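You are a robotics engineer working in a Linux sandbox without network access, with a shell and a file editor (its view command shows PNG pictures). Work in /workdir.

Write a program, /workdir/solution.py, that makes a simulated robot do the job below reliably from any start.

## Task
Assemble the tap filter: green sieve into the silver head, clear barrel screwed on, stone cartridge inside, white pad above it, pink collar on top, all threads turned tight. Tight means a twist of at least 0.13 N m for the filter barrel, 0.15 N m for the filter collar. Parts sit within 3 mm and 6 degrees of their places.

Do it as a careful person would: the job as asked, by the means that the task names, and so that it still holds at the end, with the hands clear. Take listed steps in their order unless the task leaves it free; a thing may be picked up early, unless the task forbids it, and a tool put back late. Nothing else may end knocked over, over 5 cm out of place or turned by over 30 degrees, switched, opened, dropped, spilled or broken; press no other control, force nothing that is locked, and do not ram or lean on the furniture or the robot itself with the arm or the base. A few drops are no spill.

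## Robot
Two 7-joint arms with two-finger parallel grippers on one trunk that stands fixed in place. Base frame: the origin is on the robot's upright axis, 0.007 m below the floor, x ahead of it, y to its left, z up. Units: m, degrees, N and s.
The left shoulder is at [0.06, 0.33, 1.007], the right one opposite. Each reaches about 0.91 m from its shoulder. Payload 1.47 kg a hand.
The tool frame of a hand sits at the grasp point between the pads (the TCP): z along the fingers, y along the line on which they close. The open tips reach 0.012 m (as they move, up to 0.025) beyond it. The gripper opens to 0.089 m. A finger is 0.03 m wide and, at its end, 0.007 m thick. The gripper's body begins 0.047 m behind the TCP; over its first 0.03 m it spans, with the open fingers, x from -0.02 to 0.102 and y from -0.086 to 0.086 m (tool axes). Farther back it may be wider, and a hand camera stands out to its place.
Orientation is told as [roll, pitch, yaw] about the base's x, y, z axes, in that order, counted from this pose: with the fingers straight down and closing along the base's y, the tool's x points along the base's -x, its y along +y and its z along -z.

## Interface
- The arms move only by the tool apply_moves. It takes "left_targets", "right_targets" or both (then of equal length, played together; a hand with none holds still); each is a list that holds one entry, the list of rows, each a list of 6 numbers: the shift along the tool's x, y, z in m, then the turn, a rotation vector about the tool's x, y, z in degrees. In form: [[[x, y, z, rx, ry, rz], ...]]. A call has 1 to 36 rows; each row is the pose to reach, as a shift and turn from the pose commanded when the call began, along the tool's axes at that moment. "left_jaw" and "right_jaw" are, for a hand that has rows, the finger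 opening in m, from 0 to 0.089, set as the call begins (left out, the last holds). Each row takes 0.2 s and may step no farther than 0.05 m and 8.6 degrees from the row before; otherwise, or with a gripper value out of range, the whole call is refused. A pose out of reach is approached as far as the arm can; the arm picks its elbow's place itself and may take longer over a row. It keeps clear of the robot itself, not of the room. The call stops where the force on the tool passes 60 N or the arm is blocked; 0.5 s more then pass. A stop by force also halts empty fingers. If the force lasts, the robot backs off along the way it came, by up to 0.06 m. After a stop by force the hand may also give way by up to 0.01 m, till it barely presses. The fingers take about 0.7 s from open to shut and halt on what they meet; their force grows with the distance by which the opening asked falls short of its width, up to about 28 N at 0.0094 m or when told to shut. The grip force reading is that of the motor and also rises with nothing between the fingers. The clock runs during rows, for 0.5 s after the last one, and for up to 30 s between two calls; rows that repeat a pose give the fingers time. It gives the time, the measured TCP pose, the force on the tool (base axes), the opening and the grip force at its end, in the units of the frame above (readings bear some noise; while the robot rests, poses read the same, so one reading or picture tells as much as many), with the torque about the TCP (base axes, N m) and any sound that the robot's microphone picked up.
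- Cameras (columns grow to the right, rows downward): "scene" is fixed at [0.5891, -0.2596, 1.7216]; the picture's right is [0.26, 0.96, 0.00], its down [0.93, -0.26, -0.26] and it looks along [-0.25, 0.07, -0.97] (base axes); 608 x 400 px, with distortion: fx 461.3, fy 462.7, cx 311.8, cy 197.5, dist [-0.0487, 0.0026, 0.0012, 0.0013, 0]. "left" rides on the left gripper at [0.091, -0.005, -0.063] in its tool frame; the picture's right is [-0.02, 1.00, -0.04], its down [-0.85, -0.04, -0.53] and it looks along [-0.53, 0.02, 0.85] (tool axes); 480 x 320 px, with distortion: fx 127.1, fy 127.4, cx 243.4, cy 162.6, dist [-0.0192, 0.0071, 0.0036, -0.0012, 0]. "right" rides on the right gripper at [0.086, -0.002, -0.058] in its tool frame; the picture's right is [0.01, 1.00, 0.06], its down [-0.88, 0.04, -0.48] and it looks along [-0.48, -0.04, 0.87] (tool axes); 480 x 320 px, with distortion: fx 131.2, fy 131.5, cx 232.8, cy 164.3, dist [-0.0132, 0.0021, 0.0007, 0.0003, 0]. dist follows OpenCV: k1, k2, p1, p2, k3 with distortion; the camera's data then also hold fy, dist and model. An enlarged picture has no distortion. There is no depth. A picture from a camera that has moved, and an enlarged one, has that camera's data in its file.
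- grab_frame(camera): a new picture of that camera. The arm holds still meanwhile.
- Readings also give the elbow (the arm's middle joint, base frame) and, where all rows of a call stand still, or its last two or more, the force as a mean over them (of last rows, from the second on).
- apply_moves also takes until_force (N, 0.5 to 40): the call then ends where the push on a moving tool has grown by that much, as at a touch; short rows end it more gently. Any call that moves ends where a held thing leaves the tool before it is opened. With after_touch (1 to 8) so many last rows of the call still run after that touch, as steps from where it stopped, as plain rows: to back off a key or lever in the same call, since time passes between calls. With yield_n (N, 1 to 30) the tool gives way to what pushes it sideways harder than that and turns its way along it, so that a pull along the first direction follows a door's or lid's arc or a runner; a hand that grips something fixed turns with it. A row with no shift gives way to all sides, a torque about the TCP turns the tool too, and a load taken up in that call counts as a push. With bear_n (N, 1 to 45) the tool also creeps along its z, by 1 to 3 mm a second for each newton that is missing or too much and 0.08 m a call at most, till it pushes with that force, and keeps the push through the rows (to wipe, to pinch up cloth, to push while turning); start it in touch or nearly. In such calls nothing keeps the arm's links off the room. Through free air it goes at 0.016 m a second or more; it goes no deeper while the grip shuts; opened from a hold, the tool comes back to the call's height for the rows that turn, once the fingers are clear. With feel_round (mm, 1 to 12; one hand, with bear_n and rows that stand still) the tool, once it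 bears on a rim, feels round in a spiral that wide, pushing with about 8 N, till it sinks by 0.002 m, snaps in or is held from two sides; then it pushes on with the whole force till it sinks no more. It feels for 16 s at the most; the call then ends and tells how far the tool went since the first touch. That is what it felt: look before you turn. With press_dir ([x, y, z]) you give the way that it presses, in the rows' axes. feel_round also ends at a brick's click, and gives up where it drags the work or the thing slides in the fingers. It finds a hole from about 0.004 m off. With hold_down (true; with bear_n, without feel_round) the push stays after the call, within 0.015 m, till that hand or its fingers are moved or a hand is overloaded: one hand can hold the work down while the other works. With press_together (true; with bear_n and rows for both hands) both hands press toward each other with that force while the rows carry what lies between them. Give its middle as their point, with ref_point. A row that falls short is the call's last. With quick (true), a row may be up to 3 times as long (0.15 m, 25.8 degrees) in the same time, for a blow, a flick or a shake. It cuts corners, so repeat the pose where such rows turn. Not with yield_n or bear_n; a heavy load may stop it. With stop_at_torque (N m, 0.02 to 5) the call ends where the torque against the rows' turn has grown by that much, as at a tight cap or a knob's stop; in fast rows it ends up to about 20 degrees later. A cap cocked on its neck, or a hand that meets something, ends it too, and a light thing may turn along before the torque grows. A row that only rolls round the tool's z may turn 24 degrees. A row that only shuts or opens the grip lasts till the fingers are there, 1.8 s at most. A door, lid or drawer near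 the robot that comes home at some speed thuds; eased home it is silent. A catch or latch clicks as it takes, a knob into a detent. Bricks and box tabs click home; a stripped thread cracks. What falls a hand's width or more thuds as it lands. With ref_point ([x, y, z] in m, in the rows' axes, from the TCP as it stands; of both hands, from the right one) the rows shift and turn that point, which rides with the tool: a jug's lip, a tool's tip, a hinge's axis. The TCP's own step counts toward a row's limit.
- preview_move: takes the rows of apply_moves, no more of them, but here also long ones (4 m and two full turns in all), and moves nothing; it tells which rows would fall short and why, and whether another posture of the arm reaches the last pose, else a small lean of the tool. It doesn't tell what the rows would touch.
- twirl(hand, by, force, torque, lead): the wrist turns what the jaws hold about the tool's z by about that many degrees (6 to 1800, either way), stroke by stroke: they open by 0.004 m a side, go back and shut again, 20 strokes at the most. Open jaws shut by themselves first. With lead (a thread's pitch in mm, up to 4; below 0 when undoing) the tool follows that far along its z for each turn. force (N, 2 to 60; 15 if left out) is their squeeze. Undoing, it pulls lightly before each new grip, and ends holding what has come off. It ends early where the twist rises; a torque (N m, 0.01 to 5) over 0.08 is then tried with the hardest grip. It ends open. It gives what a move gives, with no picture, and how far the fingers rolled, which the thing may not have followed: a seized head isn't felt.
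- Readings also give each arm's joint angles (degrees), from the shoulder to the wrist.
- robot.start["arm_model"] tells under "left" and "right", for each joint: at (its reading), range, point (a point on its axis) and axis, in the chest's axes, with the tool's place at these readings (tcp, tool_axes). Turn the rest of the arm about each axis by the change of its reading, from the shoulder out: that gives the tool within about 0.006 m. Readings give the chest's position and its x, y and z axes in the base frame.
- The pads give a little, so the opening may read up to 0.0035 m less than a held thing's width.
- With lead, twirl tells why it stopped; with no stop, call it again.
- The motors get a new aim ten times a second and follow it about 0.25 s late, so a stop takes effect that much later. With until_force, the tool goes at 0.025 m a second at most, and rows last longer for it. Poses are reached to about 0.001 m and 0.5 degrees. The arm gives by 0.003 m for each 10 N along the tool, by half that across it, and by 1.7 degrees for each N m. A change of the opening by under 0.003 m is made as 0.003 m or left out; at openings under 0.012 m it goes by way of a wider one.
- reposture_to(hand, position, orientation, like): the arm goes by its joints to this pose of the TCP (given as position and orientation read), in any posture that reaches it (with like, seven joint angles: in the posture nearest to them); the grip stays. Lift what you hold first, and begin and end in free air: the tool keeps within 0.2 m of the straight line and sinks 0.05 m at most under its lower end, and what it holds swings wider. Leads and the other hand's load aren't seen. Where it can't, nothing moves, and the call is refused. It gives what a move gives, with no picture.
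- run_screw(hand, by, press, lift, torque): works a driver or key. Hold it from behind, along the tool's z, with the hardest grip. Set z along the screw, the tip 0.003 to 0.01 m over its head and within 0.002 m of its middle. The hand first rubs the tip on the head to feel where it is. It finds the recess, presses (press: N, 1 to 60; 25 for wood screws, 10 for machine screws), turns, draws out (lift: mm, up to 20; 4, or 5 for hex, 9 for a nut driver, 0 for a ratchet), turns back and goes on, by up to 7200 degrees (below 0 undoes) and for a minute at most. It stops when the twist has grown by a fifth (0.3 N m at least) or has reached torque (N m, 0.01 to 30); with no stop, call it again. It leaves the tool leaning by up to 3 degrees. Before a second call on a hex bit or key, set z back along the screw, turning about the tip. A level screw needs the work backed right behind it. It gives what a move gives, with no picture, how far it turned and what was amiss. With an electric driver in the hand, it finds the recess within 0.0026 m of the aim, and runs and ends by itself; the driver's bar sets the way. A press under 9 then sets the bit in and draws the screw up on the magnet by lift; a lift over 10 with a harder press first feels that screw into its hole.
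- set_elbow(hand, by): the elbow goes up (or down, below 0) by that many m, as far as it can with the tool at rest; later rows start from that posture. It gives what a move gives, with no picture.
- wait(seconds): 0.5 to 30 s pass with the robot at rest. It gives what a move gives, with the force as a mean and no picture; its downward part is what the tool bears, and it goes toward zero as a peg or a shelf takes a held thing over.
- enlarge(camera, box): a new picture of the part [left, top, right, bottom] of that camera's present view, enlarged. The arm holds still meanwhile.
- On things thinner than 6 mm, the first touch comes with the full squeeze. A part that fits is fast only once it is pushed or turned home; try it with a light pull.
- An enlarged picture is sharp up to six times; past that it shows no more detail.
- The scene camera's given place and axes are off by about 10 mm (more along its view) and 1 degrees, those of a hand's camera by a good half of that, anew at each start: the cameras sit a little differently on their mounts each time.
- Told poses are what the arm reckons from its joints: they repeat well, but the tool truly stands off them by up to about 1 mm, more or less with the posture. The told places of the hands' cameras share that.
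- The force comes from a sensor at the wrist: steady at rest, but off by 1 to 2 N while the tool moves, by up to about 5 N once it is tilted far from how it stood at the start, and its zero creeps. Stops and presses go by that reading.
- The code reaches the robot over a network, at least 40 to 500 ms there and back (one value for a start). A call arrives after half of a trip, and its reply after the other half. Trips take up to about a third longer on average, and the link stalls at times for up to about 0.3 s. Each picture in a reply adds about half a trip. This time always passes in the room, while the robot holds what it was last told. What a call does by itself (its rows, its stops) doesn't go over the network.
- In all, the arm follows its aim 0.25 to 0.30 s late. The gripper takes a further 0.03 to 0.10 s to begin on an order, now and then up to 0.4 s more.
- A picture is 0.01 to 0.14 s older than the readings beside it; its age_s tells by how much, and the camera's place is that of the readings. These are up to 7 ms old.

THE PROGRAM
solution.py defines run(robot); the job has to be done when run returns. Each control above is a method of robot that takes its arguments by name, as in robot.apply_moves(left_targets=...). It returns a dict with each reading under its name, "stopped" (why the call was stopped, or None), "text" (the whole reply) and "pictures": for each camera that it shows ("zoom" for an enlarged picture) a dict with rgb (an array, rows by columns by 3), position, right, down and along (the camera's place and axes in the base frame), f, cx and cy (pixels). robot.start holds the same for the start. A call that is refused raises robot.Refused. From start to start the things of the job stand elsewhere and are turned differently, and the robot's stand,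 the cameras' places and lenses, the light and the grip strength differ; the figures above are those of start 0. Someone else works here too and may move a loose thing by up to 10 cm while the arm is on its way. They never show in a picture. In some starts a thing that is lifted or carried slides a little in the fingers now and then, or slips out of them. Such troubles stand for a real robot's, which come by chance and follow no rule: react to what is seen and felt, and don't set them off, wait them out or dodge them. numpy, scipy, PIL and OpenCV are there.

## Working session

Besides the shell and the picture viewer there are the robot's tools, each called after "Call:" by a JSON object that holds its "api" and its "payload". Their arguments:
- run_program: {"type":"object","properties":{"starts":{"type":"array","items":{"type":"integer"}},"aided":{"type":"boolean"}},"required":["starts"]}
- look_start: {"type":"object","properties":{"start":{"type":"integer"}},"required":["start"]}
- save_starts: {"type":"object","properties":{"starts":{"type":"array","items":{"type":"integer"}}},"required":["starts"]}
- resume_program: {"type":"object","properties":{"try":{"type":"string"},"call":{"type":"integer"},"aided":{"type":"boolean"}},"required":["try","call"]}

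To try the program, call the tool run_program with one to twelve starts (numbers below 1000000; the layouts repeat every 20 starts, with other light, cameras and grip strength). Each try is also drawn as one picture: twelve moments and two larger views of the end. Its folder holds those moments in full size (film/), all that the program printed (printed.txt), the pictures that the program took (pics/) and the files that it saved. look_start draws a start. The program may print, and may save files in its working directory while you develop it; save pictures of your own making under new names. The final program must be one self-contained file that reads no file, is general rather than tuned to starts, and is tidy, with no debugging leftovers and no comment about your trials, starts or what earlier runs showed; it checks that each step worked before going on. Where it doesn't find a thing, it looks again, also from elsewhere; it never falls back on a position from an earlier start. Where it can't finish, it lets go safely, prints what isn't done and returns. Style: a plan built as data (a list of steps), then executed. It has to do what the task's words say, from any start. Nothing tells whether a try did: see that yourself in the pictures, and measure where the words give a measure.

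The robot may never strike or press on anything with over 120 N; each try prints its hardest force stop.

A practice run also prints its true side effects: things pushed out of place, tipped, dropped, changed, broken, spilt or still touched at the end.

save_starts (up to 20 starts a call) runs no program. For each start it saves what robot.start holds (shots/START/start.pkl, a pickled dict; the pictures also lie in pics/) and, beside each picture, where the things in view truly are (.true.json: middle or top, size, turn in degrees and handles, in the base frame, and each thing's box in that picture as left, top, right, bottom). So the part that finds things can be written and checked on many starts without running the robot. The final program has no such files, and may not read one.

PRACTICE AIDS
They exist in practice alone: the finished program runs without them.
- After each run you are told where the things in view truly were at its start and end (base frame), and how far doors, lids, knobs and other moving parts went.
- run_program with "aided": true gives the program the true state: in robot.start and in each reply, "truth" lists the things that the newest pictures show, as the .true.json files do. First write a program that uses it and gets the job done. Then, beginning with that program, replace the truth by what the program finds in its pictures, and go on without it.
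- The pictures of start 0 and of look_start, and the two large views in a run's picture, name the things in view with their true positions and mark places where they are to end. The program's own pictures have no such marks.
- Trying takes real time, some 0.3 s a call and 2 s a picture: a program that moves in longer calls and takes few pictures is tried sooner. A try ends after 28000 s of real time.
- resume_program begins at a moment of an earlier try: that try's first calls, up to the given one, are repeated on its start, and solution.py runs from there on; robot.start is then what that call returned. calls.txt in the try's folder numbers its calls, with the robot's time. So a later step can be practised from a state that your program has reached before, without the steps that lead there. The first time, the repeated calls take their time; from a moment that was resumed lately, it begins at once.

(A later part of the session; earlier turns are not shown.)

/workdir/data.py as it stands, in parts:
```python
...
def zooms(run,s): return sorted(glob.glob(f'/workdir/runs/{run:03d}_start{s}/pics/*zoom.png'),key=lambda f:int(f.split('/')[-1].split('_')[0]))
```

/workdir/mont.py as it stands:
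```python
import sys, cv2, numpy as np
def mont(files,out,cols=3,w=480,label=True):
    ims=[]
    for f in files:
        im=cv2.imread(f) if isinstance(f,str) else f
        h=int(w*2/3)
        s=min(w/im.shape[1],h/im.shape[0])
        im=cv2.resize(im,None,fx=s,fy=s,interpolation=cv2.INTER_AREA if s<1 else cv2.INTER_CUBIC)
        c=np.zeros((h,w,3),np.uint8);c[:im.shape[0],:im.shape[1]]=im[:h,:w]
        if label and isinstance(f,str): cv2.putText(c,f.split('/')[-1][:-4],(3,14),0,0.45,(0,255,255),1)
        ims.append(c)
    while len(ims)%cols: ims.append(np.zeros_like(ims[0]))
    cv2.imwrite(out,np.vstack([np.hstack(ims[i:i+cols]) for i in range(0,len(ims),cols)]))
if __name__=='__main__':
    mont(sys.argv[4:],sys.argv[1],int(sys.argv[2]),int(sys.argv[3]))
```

```bash
cd /workdir; for d in runs/025_*; do tail -n +7 $d/log.txt | cut -c1-170 | head -100; done
```

```text
   camera [ -1.32   5.09 -10.67   0.05  -0.27   0.71] 0.997 0.555 7
   camera [ -1.41   5.2  -10.7    0.05  -0.25   0.73] 0.998 0.748 8
   camera [ -1.22   5.1  -10.74   0.01  -0.3    0.7 ] 0.998 0.755 9
## call 37 t=57 cpu=6 measure where things stand
   MAP tim[2. 2.] col[-1. -1.] sie[-1.  0.] car[-2. -1.] pad[-1. -0.] bar[-1.  0.] hea[-1. -1.] z0 0.4 scale 0.998/0.982
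## call 45 t=62 cpu=10 stand the head where there is room
   pick head right call 47 uv [0.24 0.54] yaw-easy 0 tilt 20
   pre [-0.4   0.26 -0.15] 1.000
## call 57 t=89 cpu=11 put the sieve into the head
   pick sieve right call 59 uv [0.04 0.53] yaw-easy -45 tilt 0
   pre [-0.23 -0.16 -0.  ] 0.997
   load sieve lean [-0.06  1.44] [0.43 1.59 0.  ] upright [1.06 1.4  0.  ] 0.982 1.295 gap -0.874
   SETBACK call 68 zoom 27 the sieve has slid in the fingers < carry_out carry_out drop_in bring_over check_load
   pick sieve right call 84 uv [0.14 0.22] yaw-easy -0 tilt 0
   pre [-0.68  0.41  0.  ] 0.997
   SETBACK call 93 zoom 37 the sieve is not to be seen where it should be < carry_out drop_in bring_over check_load sight
   TRUE hea[0. 0. 0.] t0
## end call 93 t=138 cpu=16
## call 15 t=23 cpu=5 feel the counter's height
## call 18 t=41 cpu=5 calibrate the right camera
   camera [ -4.88   3.18 -13.76   0.29   0.27  -0.02] 0.905 0.865 6
   camera [ -4.69   2.86 -14.02   0.21   0.2   -0.03] 0.907 0.908 7
   camera [ -4.65   2.88 -14.05   0.2    0.21  -0.04] 0.907 0.926 8
   camera [ -4.73   3.23 -13.99   0.33   0.23  -0.02] 0.908 0.934 9
## call 36 t=68 cpu=6 measure where things stand
   MAP tim[1. 3.] col[-2.  2.] sie[0. 0.] car[-1.  1.] pad[-1.  1.] bar[0. 1.] hea[0. 4.] z0 0.7 scale 0.908/0.893
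## call 44 t=76 cpu=11 stand the head where there is room
   pick head right call 46 uv [0.23 0.49] yaw-easy 0 tilt 0
   pre [-0.82  0.33  0.  ] 0.994
## call 56 t=107 cpu=11 put the sieve into the head
   pick sieve right call 58 uv [0.15 0.54] yaw-easy 0 tilt 0
   pre [ 0.23  0.4  -0.  ] 0.989
   load sieve lean [-0.38  0.54] [-0.18 -0.49  0.  ] upright [-0.   -0.46  0.  ] 0.998 1.204 gap -0.828
   proud sieve -0.238
   TRUE hea[0. 0. 0.] t0 sie[0. 0. 0.] t0
## call 76 t=143 cpu=11 screw the barrel on
   pick barrel right call 78 uv [0.08 0.29] yaw-easy 0 tilt 0
   pre [-0.08  0.25 -0.  ] 1.000
   load barrel lean [-0.09 -0.05] [ 0.74 -0.18  0.  ] upright [ 0.69 -0.14  0.  ] 0.996 1.189 gap -0.554
   touch barrel [-0.35 -0.64 -1.79]
   turned [ 0.2 -0.5  5.1] [-0.11  0.02  0.02] [0.57 0.66 2.42]
   turned [ 0.4 -0.1  5.3] [-0.03  0.09  0.02] [1.37 0.06 2.62]
   stroke 2.741 1.500
   turned [ 0.1 -1.   5.2] [-0.13  0.11  0.02] [1.27 0.36 2.52]
   stroke 1.341 1.400
   turned [ 0.2 -0.2  5.1] [-0.02  0.07  0.02] [1.07 0.26 2.72]
   stroke -0.059 1.400
   turned [-0.4 -0.5  6.9] [-0.11  0.12  0.04] [1.77 0.26 3.52]
   stroke -0.559 0.500
## call 113 t=258 cpu=12 turn the barrel tight
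   pick head right call 115 uv [0.1 0.4] yaw-easy -0 tilt 0
   pre [-0.18  0.16 -0.  ] 0.998
   load head lean [0.   0.06] [ 0.06  0.1  -0.  ] upright [ 0.14  0.08 -0.  ] 1.000 0.954 gap 0.646
   held [ 2.4 -0.2 -0.1] [-0.05 -0.13 -0.01] 0.042
   call 127 apply_moves STOPPED stopped in row 4 (right hand): the torque grew by the amount asked; the commanded pose is now the measured one
   twist 3.500 0.050
   twist 5.000 0.090
   twist 6.500 0.090
   twist 8.000 0.090
   twist 9.500 0.100
   twist 11.000 0.110
   twist 12.500 0.120
   twist 14.000 0.110
   twist 15.500 0.120
   twist 17.000 0.110
   twist 18.500 0.170
   twist 20.000 0.450
## call 146 t=321 cpu=12 check the barrel's seat
   inspect -0.884
   TRUE hea[0. 0. 0.] t0 sie[ 0. -1.  0.] t0 bar[ 0.  0. -0.] t0
## call 148 t=322 cpu=12 put the cartridge into the barrel
   pick cartridge right call 150 uv [0.18 0.28] yaw-easy 0 tilt 0
   pre [-0.02  0.23  0.  ] 0.995
   SETBACK call 159 zoom 40 the cartridge is not to be seen where it should be < carry_out drop_in bring_over check_load sight
   pick cartridge right call 175 uv [0.08 0.3 ] yaw-easy -0 tilt 0
   pre [-0.49  0.16  0.  ] 0.996
   load cartridge lean [-0.81  0.52] [-0.09  0.41  0.  ] upright [0.31 0.1  0.  ] 1.000 1.082 gap -0.535
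   proud cartridge -1.027
   TRUE hea[0. 0. 0.] t0 sie[ 0. -1.  0.] t0 bar[ 0.  0. -0.] t0 car[-1.  0.  0.] t0
## call 193 t=398 cpu=16 lay the pad on the cartridge
   pick pad right call 195 uv [0.19 0.41] yaw-easy -0 tilt 0
   pre [0.06 0.15 0.  ] 0.997
   proud pad -1.121
   TRUE hea[0. 0. 0.] t0 sie[ 0. -1.  0.] t0 bar[ 0.  0. -0.] t0 car[0. 0. 0.] t0 pad[-1.  0. -1.] t0
## call 214 t=435 cpu=17 screw the collar on
   pick collar right call 216 uv [0.28 0.15] yaw-easy 0 tilt 20
   pre [0.14 0.53 0.05] 0.994
   pick collar right call 228 uv [0.28 0.18] yaw-easy 0 tilt 0
   pre [0.4  0.44 0.  ] 0.993
   load collar lean [-0.2  -0.36] [ 0.34 -0.16 -0.  ] upright [ 0.49 -0.13 -0.  ] 1.001 1.214 gap -0.498
   touch collar [-0.17  0.35 -3.59]
   turned [-0.1  0.   5.3] [-0.07  0.07  0.02] [-0.01 -0.01  2.72]
   turned [ 0.  -0.4  4.9] [-0.03 -0.06  0.02] [0.39 0.19 2.82]
   stroke 2.570 0.900
   turned [-0.2 -0.1  5.1] [ 0.05 -0.01  0.01] [0.19 0.79 2.52]
   stroke 1.570 1.000
   turned [-0.3  0.1  5.6] [0.   0.02 0.01] [0.19 0.69 2.32]
   stroke -0.430 2.000
   turned [-0.9 -0.2  6.1] [ 0.    0.06 -0.02] [-0.01  0.69  3.22]
   stroke -0.830 0.400
## call 263 t=574 cpu=17 turn the collar tight
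   pick head right call 265 uv [0.1 0.4] yaw-easy -0 tilt 0
   pre [0.3  0.06 0.  ] 0.990
   load head lean [0. 0.] [ 1.05 -0.2  -0.  ] upright [ 0.85 -0.2  -0.  ] 0.998 1.191 gap 0.602
   held [ 0.1 -0.3 -0.4] [-0.03 -0.06  0.  ] 0.042
   call 277 apply_moves STOPPED stopped in row 4 (right hand): the torque grew by the amount asked; the commanded pose is now the measured one
   twist 5.800 0.070
   twist 7.300 0.080
   twist 8.800 0.090
   twist 10.300 0.110
   twist 11.800 0.110
   twist 13.300 0.110
   twist 14.800 0.130
   twist 16.300 0.140
   twist 17.800 0.150
   twist 19.300 0.160
   twist 20.800 0.180
   twist 22.300 0.180
```

View /workdir/runs/025_start47/film.png

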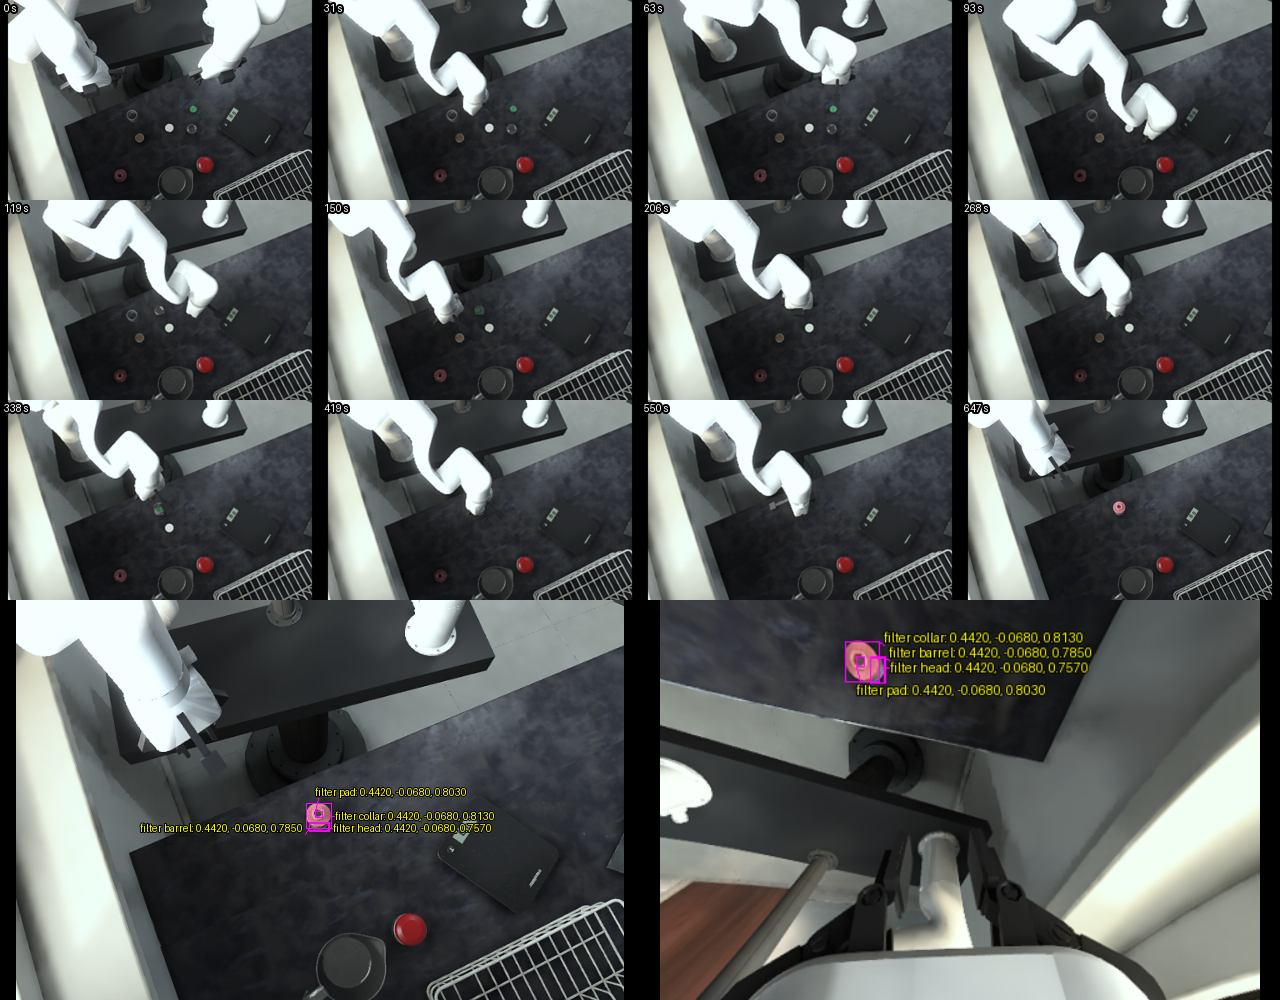

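```bash
cd /workdir && tail -9 runs/025_start47/log.txt; python3 -c "
from data import *
a=zooms(25,46);b=zooms(25,47)
mont([a[24],a[26],a[34],a[36],b[37],b[39]],'tmp/m.png',3,480)"
```

```text
   twist 23.800 0.160
   twist 25.300 0.170
   twist 26.800 0.250
   twist 28.300 0.440
## call 300 t=642 cpu=18 check the collar's seat
   inspect -1.677
   TRUE hea[0. 0. 0.] t0 sie[0. 0. 0.] t0 bar[ 0.  0. -0.] t0 car[-1.  1.  0.] t0 pad[ 0.  0. -1.] t0 col[ 0.  0. -1.] t0
## call 302 t=643 cpu=18 take the hands away
## end call 303 t=647 cpu=18
```

View /workdir/tmp/m.png

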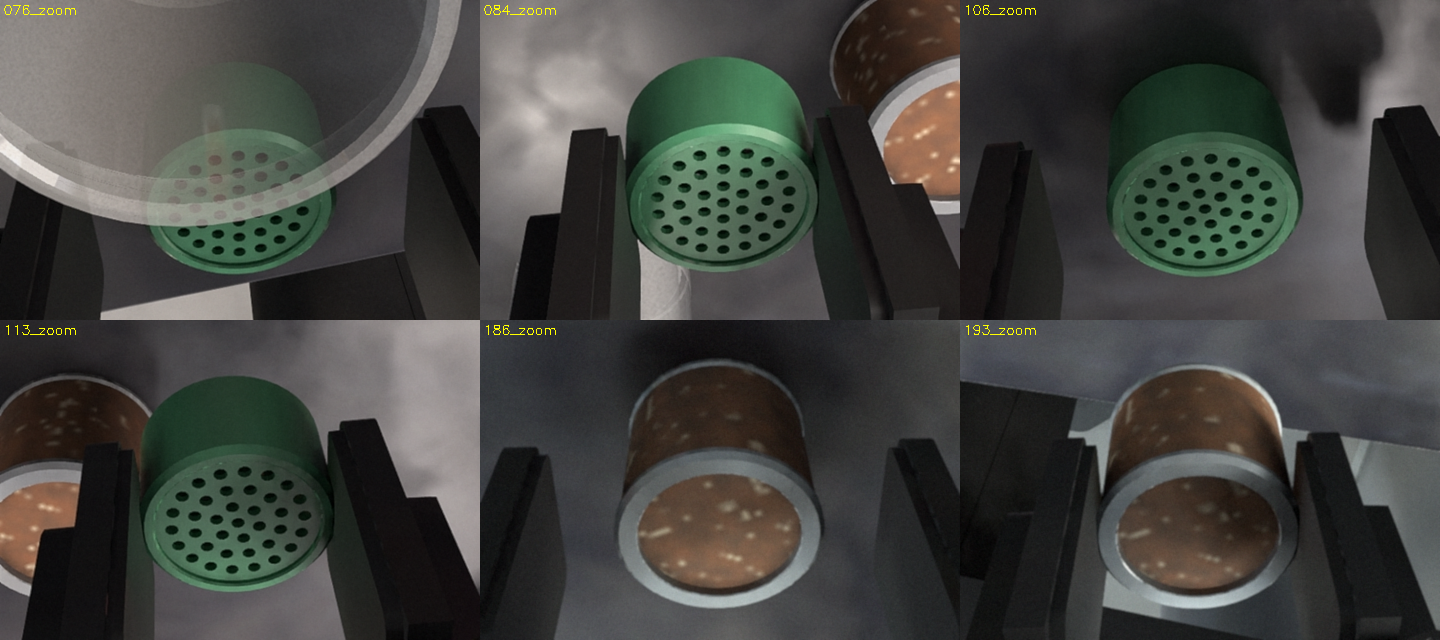

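```bash
cd /workdir && ls && cat build.sh && cat src/10_base.py src/15_parts.py
```

```text
build.sh
common.py
data.py
dev.py
ed.py
exp
mont.py
pics
rooms.json
runs
shots
solution.py
src
start0
tmp
tomo.py
v1.py
v10.py
v11.py
v12.py
v13.py
v14.py
v2.py
v3.py
v4.py
v5.py
v6.py
v7.py
v8.py
v9.py
#!/bin/bash
# build.sh dev | final
cd /workdir
if [ "$1" = dev ]; then cat src/*.py dev.py > solution.py; else cat src/*.py | grep -v '^ *note(' > solution.py; fi
python3 -c "import ast;ast.parse(open('solution.py').read())" && wc -l solution.py
"""Assembles the tap filter with two arms.

The right hand finds the parts with its camera, stands the head on a free spot and
stacks the rest on it. The left hand holds the head while a thread is turned tight,
and fetches what the right one cannot reach. The job itself is the list PLAN at the
end of this file.

Lengths are in m and angles in degrees. A pose is [x, y, z, lean x, lean y, yaw]:
the hand points down, is turned by yaw, and then leans by that rotation vector.
"""
import itertools
from dataclasses import dataclass, replace

import cv2
import numpy as np
from scipy.optimize import least_squares
from scipy.spatial.transform import Rotation


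class Setback(Exception):
    """Something did not go as meant; the step may be tried again."""


# ---------------------------------------------------------------- geometry

MM = 0.001
UP = np.array([0.0, 0.0, 1.0])
FINGERS_DOWN = np.diag([-1.0, 1.0, -1.0])


def length(vector):
    return np.linalg.norm(vector, axis=-1)


def level(angle):
    """The level unit vector that points at this angle from the base's x."""
    angle = np.radians(angle)
    return np.stack([np.cos(angle), np.sin(angle), np.zeros_like(angle)], axis=-1)


def bearing(vector):
    return np.degrees(np.arctan2(vector[1], vector[0]))


def turn(rotation_vector):
    return Rotation.from_rotvec(rotation_vector, degrees=True).as_matrix()


def turn_vector(matrix):
    return Rotation.from_matrix(matrix).as_rotvec(degrees=True)


def make_pose(position, yaw, tilt=0.0):
    """A pose whose fingers close along a level line; tilt raises the camera's side."""
    return np.r_[position, tilt * level(yaw + 90)[:2], yaw]


def axes_of(pose):
    """The tool's axes, as columns, for one pose or many."""
    pose = np.asarray(pose)
    return turn(pose[..., 3:] * [1, 1, 0]) @ turn(pose[..., 3:] * UP) @ FINGERS_DOWN


def lean_of(direction):
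    """The level rotation vector that takes straight up to this direction."""
    axis = np.cross(UP, direction)
    return axis / max(length(axis), 1e-9) * np.degrees(np.arctan2(length(axis), direction[2]))


def pose_of(position, axes, near_yaw):
    lean = lean_of(-axes[:, 2])
    yaw = bearing(-(turn(-lean) @ axes)[:, 0])
    return np.r_[position, lean[:2], near_yaw + (yaw - near_yaw + 180) % 360 - 180]


def shifted(pose, shift=(0, 0, 0), yaw=0.0):
    return pose + np.r_[shift, 0, 0, yaw]


def backed(pose, distance):
    """The pose drawn back along the fingers."""
    return shifted(pose, -distance * axes_of(pose)[:, 2])


def between(start, goal, step, turn_step=8.0):
    """Evenly spaced poses after start, up to goal."""
    change = goal - start
    angle = np.hypot(length(change[3:5]), change[5]) + 0.3 * min(length(change[3:5]), abs(change[5]))
    count = int(max(1, np.ceil(length(change[:3]) / step), np.ceil(angle / turn_step)))
    return start + np.outer(np.arange(1, count + 1) / count, change)


def along(corners, step):
    return np.vstack([between(a, b, step) for a, b in zip(corners, corners[1:])])


# ---------------------------------------------------------------- the things

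WHOLE, NEAR, WIDE_NEAR, FAR = (-180, 180), (-75, 75), (-125, 125), (110, 250)


@dataclass(frozen=True)
class Shape:
    """A round thing at its usual size. Lengths are in mm, heights count from its foot."""
    name: str
    width: float
    height: float
    rings: tuple                   # its edges: radius, height, and the arc that a camera sees
    face: tuple                    # radius and height of the ring on which its colour is judged
    redness: tuple = (-0.17, 0.17)  # this and the next two: ranges, as logarithms of ratios
    blueness: tuple = (-0.3, 0.2)
    lightness: tuple = (-9, 9)
    least_match: float = 0.8
    grip: float = 4.0              # how high the fingertips take it
    seat: float = 0.0              # how high its foot sits in the finished filter
    threaded: bool = False


HEAD = Shape("head", 47.7, 25.0, face=(12, 25), least_match=0.55, threaded=True,
             rings=((19.95, 24.8, WHOLE), (23.6, 16.8, WIDE_NEAR), (22.4, 0.8, NEAR),
                    (16.35, 24.6, WHOLE), (16.3, 17.7, FAR)))
SIEVE = Shape("sieve", 31.65, 20.3, face=(13, 20), redness=(-2, -0.17), blueness=(-2, 0), grip=12, seat=4.2,
              rings=((15.85, 20.2, WHOLE), (15.7, 1.5, NEAR)))
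BARREL = Shape("barrel", 46.0, 53.9, face=(22, 54), grip=34, seat=16.7, threaded=True,
               rings=((23.6, 53.7, WHOLE), (20.6, 53.5, WHOLE), (23.5, 1.6, NEAR), (20.6, 2.1, FAR)))
CARTRIDGE = Shape("cartridge", 39.7, 33.3, face=(10, 33), redness=(0.1, 0.7), blueness=(-0.9, -0.1), grip=21, seat=24.9,
                  rings=((19.7, 33.1, WHOLE), (15.2, 34.2, WHOLE), (19.5, 2.6, NEAR)))
PAD = Shape("pad", 39.5, 10.9, face=(13, 11), lightness=(0.2, 9), least_match=1.35, grip=1.5, seat=58.2,
            rings=((19.5, 10.6, WHOLE), (19.4, 2.3, NEAR)))
COLLAR = Shape("collar", 53.1, 26.0, face=(21, 14), redness=(0.08, 0.85), blueness=(-0.15, 0.5), seat=61.5, threaded=True,
               rings=((27.2, 13.5, WHOLE), (8.0, 25.5, WHOLE), (12.8, 26.9, WHOLE), (27.4, 2.2, NEAR)))
TIMER = Shape("timer", 64, 58, face=(20, 52), redness=(0.7, 9), blueness=(-9, 9), least_match=0.6,
              rings=((31.5, 48, WHOLE), (31.5, 37, NEAR)))
JUG = Shape("jug", 124, 148, face=(40, 0), least_match=0.5, rings=((48, 0, WHOLE), (60, 144, WIDE_NEAR)))
JUG_HANDLE, JUG_SPOUT = 0.093, 0.06

PARTS = (COLLAR, SIEVE, CARTRIDGE, PAD, BARREL, HEAD)  # the easiest to tell apart come first


def stacked(parts):
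    """How these parts, from the head upward, look when they are put together."""
    top, casing = parts[-1], [part for part in parts if part.threaded][-1]
    if top is HEAD:
        return HEAD
    rings = [(radius, height + casing.seat, arc) for radius, height, arc in casing.rings[:2]] + [HEAD.rings[2]]
    return replace(top, name=HEAD.name, width=casing.width, height=casing.seat + casing.height, rings=tuple(rings),
                   face=(top.face[0], top.face[1] + top.seat), least_match=0.5, grip=casing.seat + casing.grip)
```

```bash
cd /workdir && cat src/20_vision.py
```

```text
# ---------------------------------------------------------------- seeing
# A fit places a shape: [x, y, z of its foot, scale, lean x, lean y].


def ring_points(rings, fits, eye, count):
    """Points on the arcs seen from the eye, as an array of fits by rings by count by 3."""
    radius, height = (np.array([ring[i] for ring in rings])[:, None] * MM for i in (0, 1))
    angles = np.radians([np.linspace(*ring[2], count) for ring in rings])
    local = np.stack([radius * np.cos(angles), radius * np.sin(angles), height + 0 * angles], axis=-1)
    facing = np.outer(bearing((eye - fits[:, :3]).T), UP)
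    frames = turn(np.c_[fits[:, 4:], np.zeros(len(fits))]) @ turn(facing) * fits[:, 3, None, None]
    return fits[:, None, None, :3] + local @ frames.transpose(0, 2, 1)[:, None]


def box_around(foot, reach, height):
    return foot + [reach * level(angle) + z * UP for angle in range(0, 360, 30) for z in (0, height)]


class Picture:
    """A picture from a hand's camera, placed by what is known of that camera's error."""

    def __init__(self, arm, data):
        self.arm, self.data, self.rgb = arm, data, data["rgb"].astype(np.float32)
        self.told_axes = np.column_stack([data[k] for k in ("right", "down", "along")])
        self.fields = {}

    @property
    def eye(self):
        return self.data["position"] + self.told_axes @ self.arm.camera_error[:3]

    @property
    def axes(self):
        return self.told_axes @ turn(self.arm.camera_error[3:])

    def project(self, points):
        seen = (points - self.eye) @ self.axes
        x, y = (seen[..., i] / np.maximum(seen[..., 2], 1e-3) for i in (0, 1))
        if "dist" in self.data:
            k1, k2, p1, p2, _ = self.data["dist"]
            r2 = x * x + y * y
            gain = 1 + k1 * r2 + k2 * r2 * r2
            x, y = (x * gain + 2 * p1 * x * y + p2 * (r2 + 2 * x * x),
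                    y * gain + 2 * p2 * x * y + p1 * (r2 + 2 * y * y))
        f = self.data["f"]
        pixels = np.stack([self.data["cx"] + f * x, self.data["cy"] + self.data.get("fy", f) * y], axis=-1)
        return pixels.clip(-1e4, 1e4).astype(np.float32)

    def pixel_size(self, point):
        return (point - self.eye) @ self.axes[:, 2] / self.data["f"]

    def colours(self, points):
        """The colours at a grid of points; not a number where they are out of view."""
        return cv2.remap(self.rgb + 5, self.project(points), None, cv2.INTER_LINEAR, borderValue=[np.nan] * 3)

    def edges(self, spread):
        """The edges' strength against their surroundings, as vectors at twice their angle."""
        if spread not in self.fields:
            red, green, blue = cv2.split(cv2.GaussianBlur(self.rgb + 8, (0, 0), 0.8))
            image = np.dstack([np.sqrt((red + green + blue) / 3), 25 * (red - green) / (red + green + 30)])
            dx, dy = cv2.Sobel(image, -1, 1, 0) / 8, cv2.Sobel(image, -1, 0, 1) / 8
            field = np.dstack([(dx * dx - dy * dy).sum(axis=2), (2 * dx * dy).sum(axis=2)])
            strength = np.sqrt(length(field)) + 1e-6
            around = np.sqrt(cv2.GaussianBlur(strength ** 2, (0, 0), 6)) + 0.08
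            self.fields[spread] = cv2.GaussianBlur(field / (strength * around)[..., None], (0, 0), spread)
        return self.fields[spread]

    def match(self, rings, fits, spread, count):
        """For each fit, how well the rings lie on edges."""
        pixels = self.project(ring_points(rings, fits, self.eye, count + 2))
        tx, ty = np.moveaxis(pixels[:, :, 2:] - pixels[:, :, :-2], -1, 0).reshape(2, len(fits), -1)
        field = cv2.remap(self.edges(spread), pixels[:, :, 1:-1].reshape(len(fits), -1, 2), None, cv2.INTER_LINEAR)
        across = (field[..., 0] * (ty * ty - tx * tx) - field[..., 1] * 2 * tx * ty) / (tx * tx + ty * ty + 1e-9)
        weights = np.repeat([end - start for _, _, (start, end) in rings], count)
        return across @ weights / weights.sum()

    def refine(self, rings, fit, free, spreads):
        """Climbs to the best fit nearby, changing only the numbers listed in free. Returns it with its match."""
        pixel, radius = self.pixel_size(fit[:3]), rings[0][0] * MM
        units = np.diag([pixel, pixel, pixel, pixel / radius, *[np.degrees(pixel / radius)] * 2])[list(free)]
        moves = np.array(list(itertools.product((0, -1, 1), repeat=len(free)))) @ units
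        for spread in spreads:
            step = spread
            for _ in range(40):
                scores = self.match(rings, fit + step * moves, spread, 48)
                fit = fit + step * moves[scores.argmax()]
                if scores.argmax() == 0:
                    step /= 2
                    if step < spread / 10:
                        break
        return fit, scores.max()

    def looks(self, shape, fit):
        """The redness, blueness and lightness of the shape's face at this fit."""
        rings = ring_points([(*shape.face, WHOLE), (0.8 * shape.width, 0, WHOLE)], fit[None], self.eye, 32)[0]
        face, ground = (ring[~np.isnan(ring[:, 0])] for ring in np.log(self.colours(rings)))
        if len(face) < 16 or len(ground) == 0:
            return [np.nan] * 3
        red, green, blue = np.median(face, axis=0) - np.log(np.median(self.rgb[::4, ::4], axis=(0, 1)) + 5)
        return red - green, blue - green, np.median(face) - np.median(ground)

    def looks_like(self, shape, fit):
        ranges = shape.redness, shape.blueness, shape.lightness
        return all(low <= value <= high for value, (low, high) in zip(self.looks(shape, fit), ranges))

    def find(self, shape, height, scale, allowed):
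        """The best sighting of the shape upright at about this height, with its foot where allowed, or None."""
        radius, top = (size * MM * scale for size in shape.rings[0][:2])
        rows, columns = np.mgrid[0:self.rgb.shape[0]:3, 0:self.rgb.shape[1]:3]
        rays = np.dstack([columns - self.data["cx"], rows - self.data["cy"], 0 * rows + self.data["f"]]) @ self.axes.T
        rays = rays[rays[..., 2] < 0]
        feet = self.eye + rays * (height + top - self.eye[2]) / rays[:, 2:] - top * UP
        fits = np.c_[feet, np.tile([scale, 0, 0], (len(feet), 1))][allowed(feet)]
        if len(fits) == 0:
            return None
        spread = 2.0 if self.arm.calibrated or radius < 30 * self.pixel_size(np.median(fits[:, :3], axis=0)) else 4.0
        scores, sightings = self.match(shape.rings, fits, spread, 14), []
        for _ in range(4):
            start = fits[scores.argmax()]
            if scores.max() < 0.1:
                break
            scores[length(fits - start) < radius] = 0
            start, _ = self.refine(shape.rings, start, (0, 1) if self.arm.calibrated else (0, 1, 3), [spread])
            fit, score = self.refine(shape.rings, start, (0, 1, 3), (1.2, 0.6))
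            if score > shape.least_match and abs(fit[3] / scale - 1) < 0.16 and self.looks_like(shape, fit):
                sightings.append(Sighting(self, fit, score))
        return best_of(sightings)

    def counter_corner(self, height):
        """Where the dark counter's front edge meets the side wall, and the heading into the counter, or None."""
        below = np.r_[self.eye[:2], height]
        depths, offsets = np.arange(-0.45, 0.75, 0.005), np.arange(-0.7, 0.75, 0.005)

        def shades(heading):
            points = below + depths[:, None, None] * level(heading) + offsets[:, None] * level(heading + 90)
            return np.log(self.colours(points).mean(axis=2) + 5)

        def darkening(image):
            return np.nansum(np.clip(image[:-2] - image[2:], -0.25, 0.25), axis=1)

        def innermost(lines):
            return np.flatnonzero(lines >= 0.6 * lines.max())[-1]

        heading = max(np.arange(-35.0, 55.0), key=lambda angle: darkening(shades(angle)[depths < 0.25]).max())
        image = shades(heading)
        fronts = darkening(image[depths < 0.25])
        front = innermost(fronts)
        walls = darkening(image[front:front + 90, offsets < -0.05].T)
        if fronts.max() < 15 or walls.max() < 9:
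            return None
        return below + depths[front] * level(heading) + offsets[innermost(walls)] * level(heading + 90), heading

    def upright_bars(self, feet):
        """For each foot, how much lighter a thin bar above it is than what lies on both sides of it."""
        aside = np.cross(feet - self.eye, UP)
        aside = (0.016 * aside / length(aside)[:, None])[:, None]
        bars = feet[:, None] + np.linspace(0.035, 0.115, 17)[:, None] * UP
        left, middle, right = (np.log(self.colours(bars + side * aside).mean(axis=2)) for side in (-1, 0, 1))
        return np.nan_to_num(middle - np.maximum(left, right)).clip(0, 0.3).mean(axis=1)


class Sighting:
    def __init__(self, picture, fit, score):
        self.picture, self.fit, self.score = picture, fit, score
        self.seen = (fit[:3] - picture.eye) @ picture.axes / fit[3]

    def foot(self, scale):
        """Where the thing is, judging its distance by its known size."""
        return self.picture.eye + self.picture.axes @ self.seen * scale


def best_of(sightings):
    return max(filter(None, sightings), key=lambda sighting: sighting.score, default=None)


def solve_camera(sightings, height):
    """The camera's error, the scale and the foot that explain sightings of one thing standing at this height."""
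    doubts = np.array([6 * MM] * 3 + [0.6] * 3)
    pictures = [sighting.picture for sighting in sightings]
    seen = np.array([sighting.seen for sighting in sightings])
    eyes, axes = np.array([p.data["position"] for p in pictures]), np.array([p.told_axes for p in pictures])

    def misses(unknowns):
        error, scale, foot = unknowns[:6] * doubts, unknowns[6], np.r_[unknowns[7:], height]
        feet = eyes + np.einsum("nij,nj->ni", axes, error[:3] + scale * seen @ turn(error[3:]).T)
        rays = (foot - eyes) / length(foot - eyes)[:, None] ** 2
        return np.r_[np.cross(feet - foot, rays).ravel() / 0.002, ((feet - foot) * rays).sum(axis=1) / 0.012, unknowns[:6]]

    solution = least_squares(misses, np.r_[np.zeros(6), 1.0, sightings[0].fit[:2]], loss="soft_l1")
    note("camera", solution.x[:6] * doubts * [1e3, 1e3, 1e3, 1, 1, 1], solution.x[6], np.abs(solution.fun[:-6]).max(), len(sightings)) if len(sightings) > 5 else 0
    if np.abs(solution.fun).max() > 6:
        raise Setback("the camera's views do not agree")
    return solution.x[:6] * doubts, solution.x[6], np.r_[solution.x[7:], height]
```

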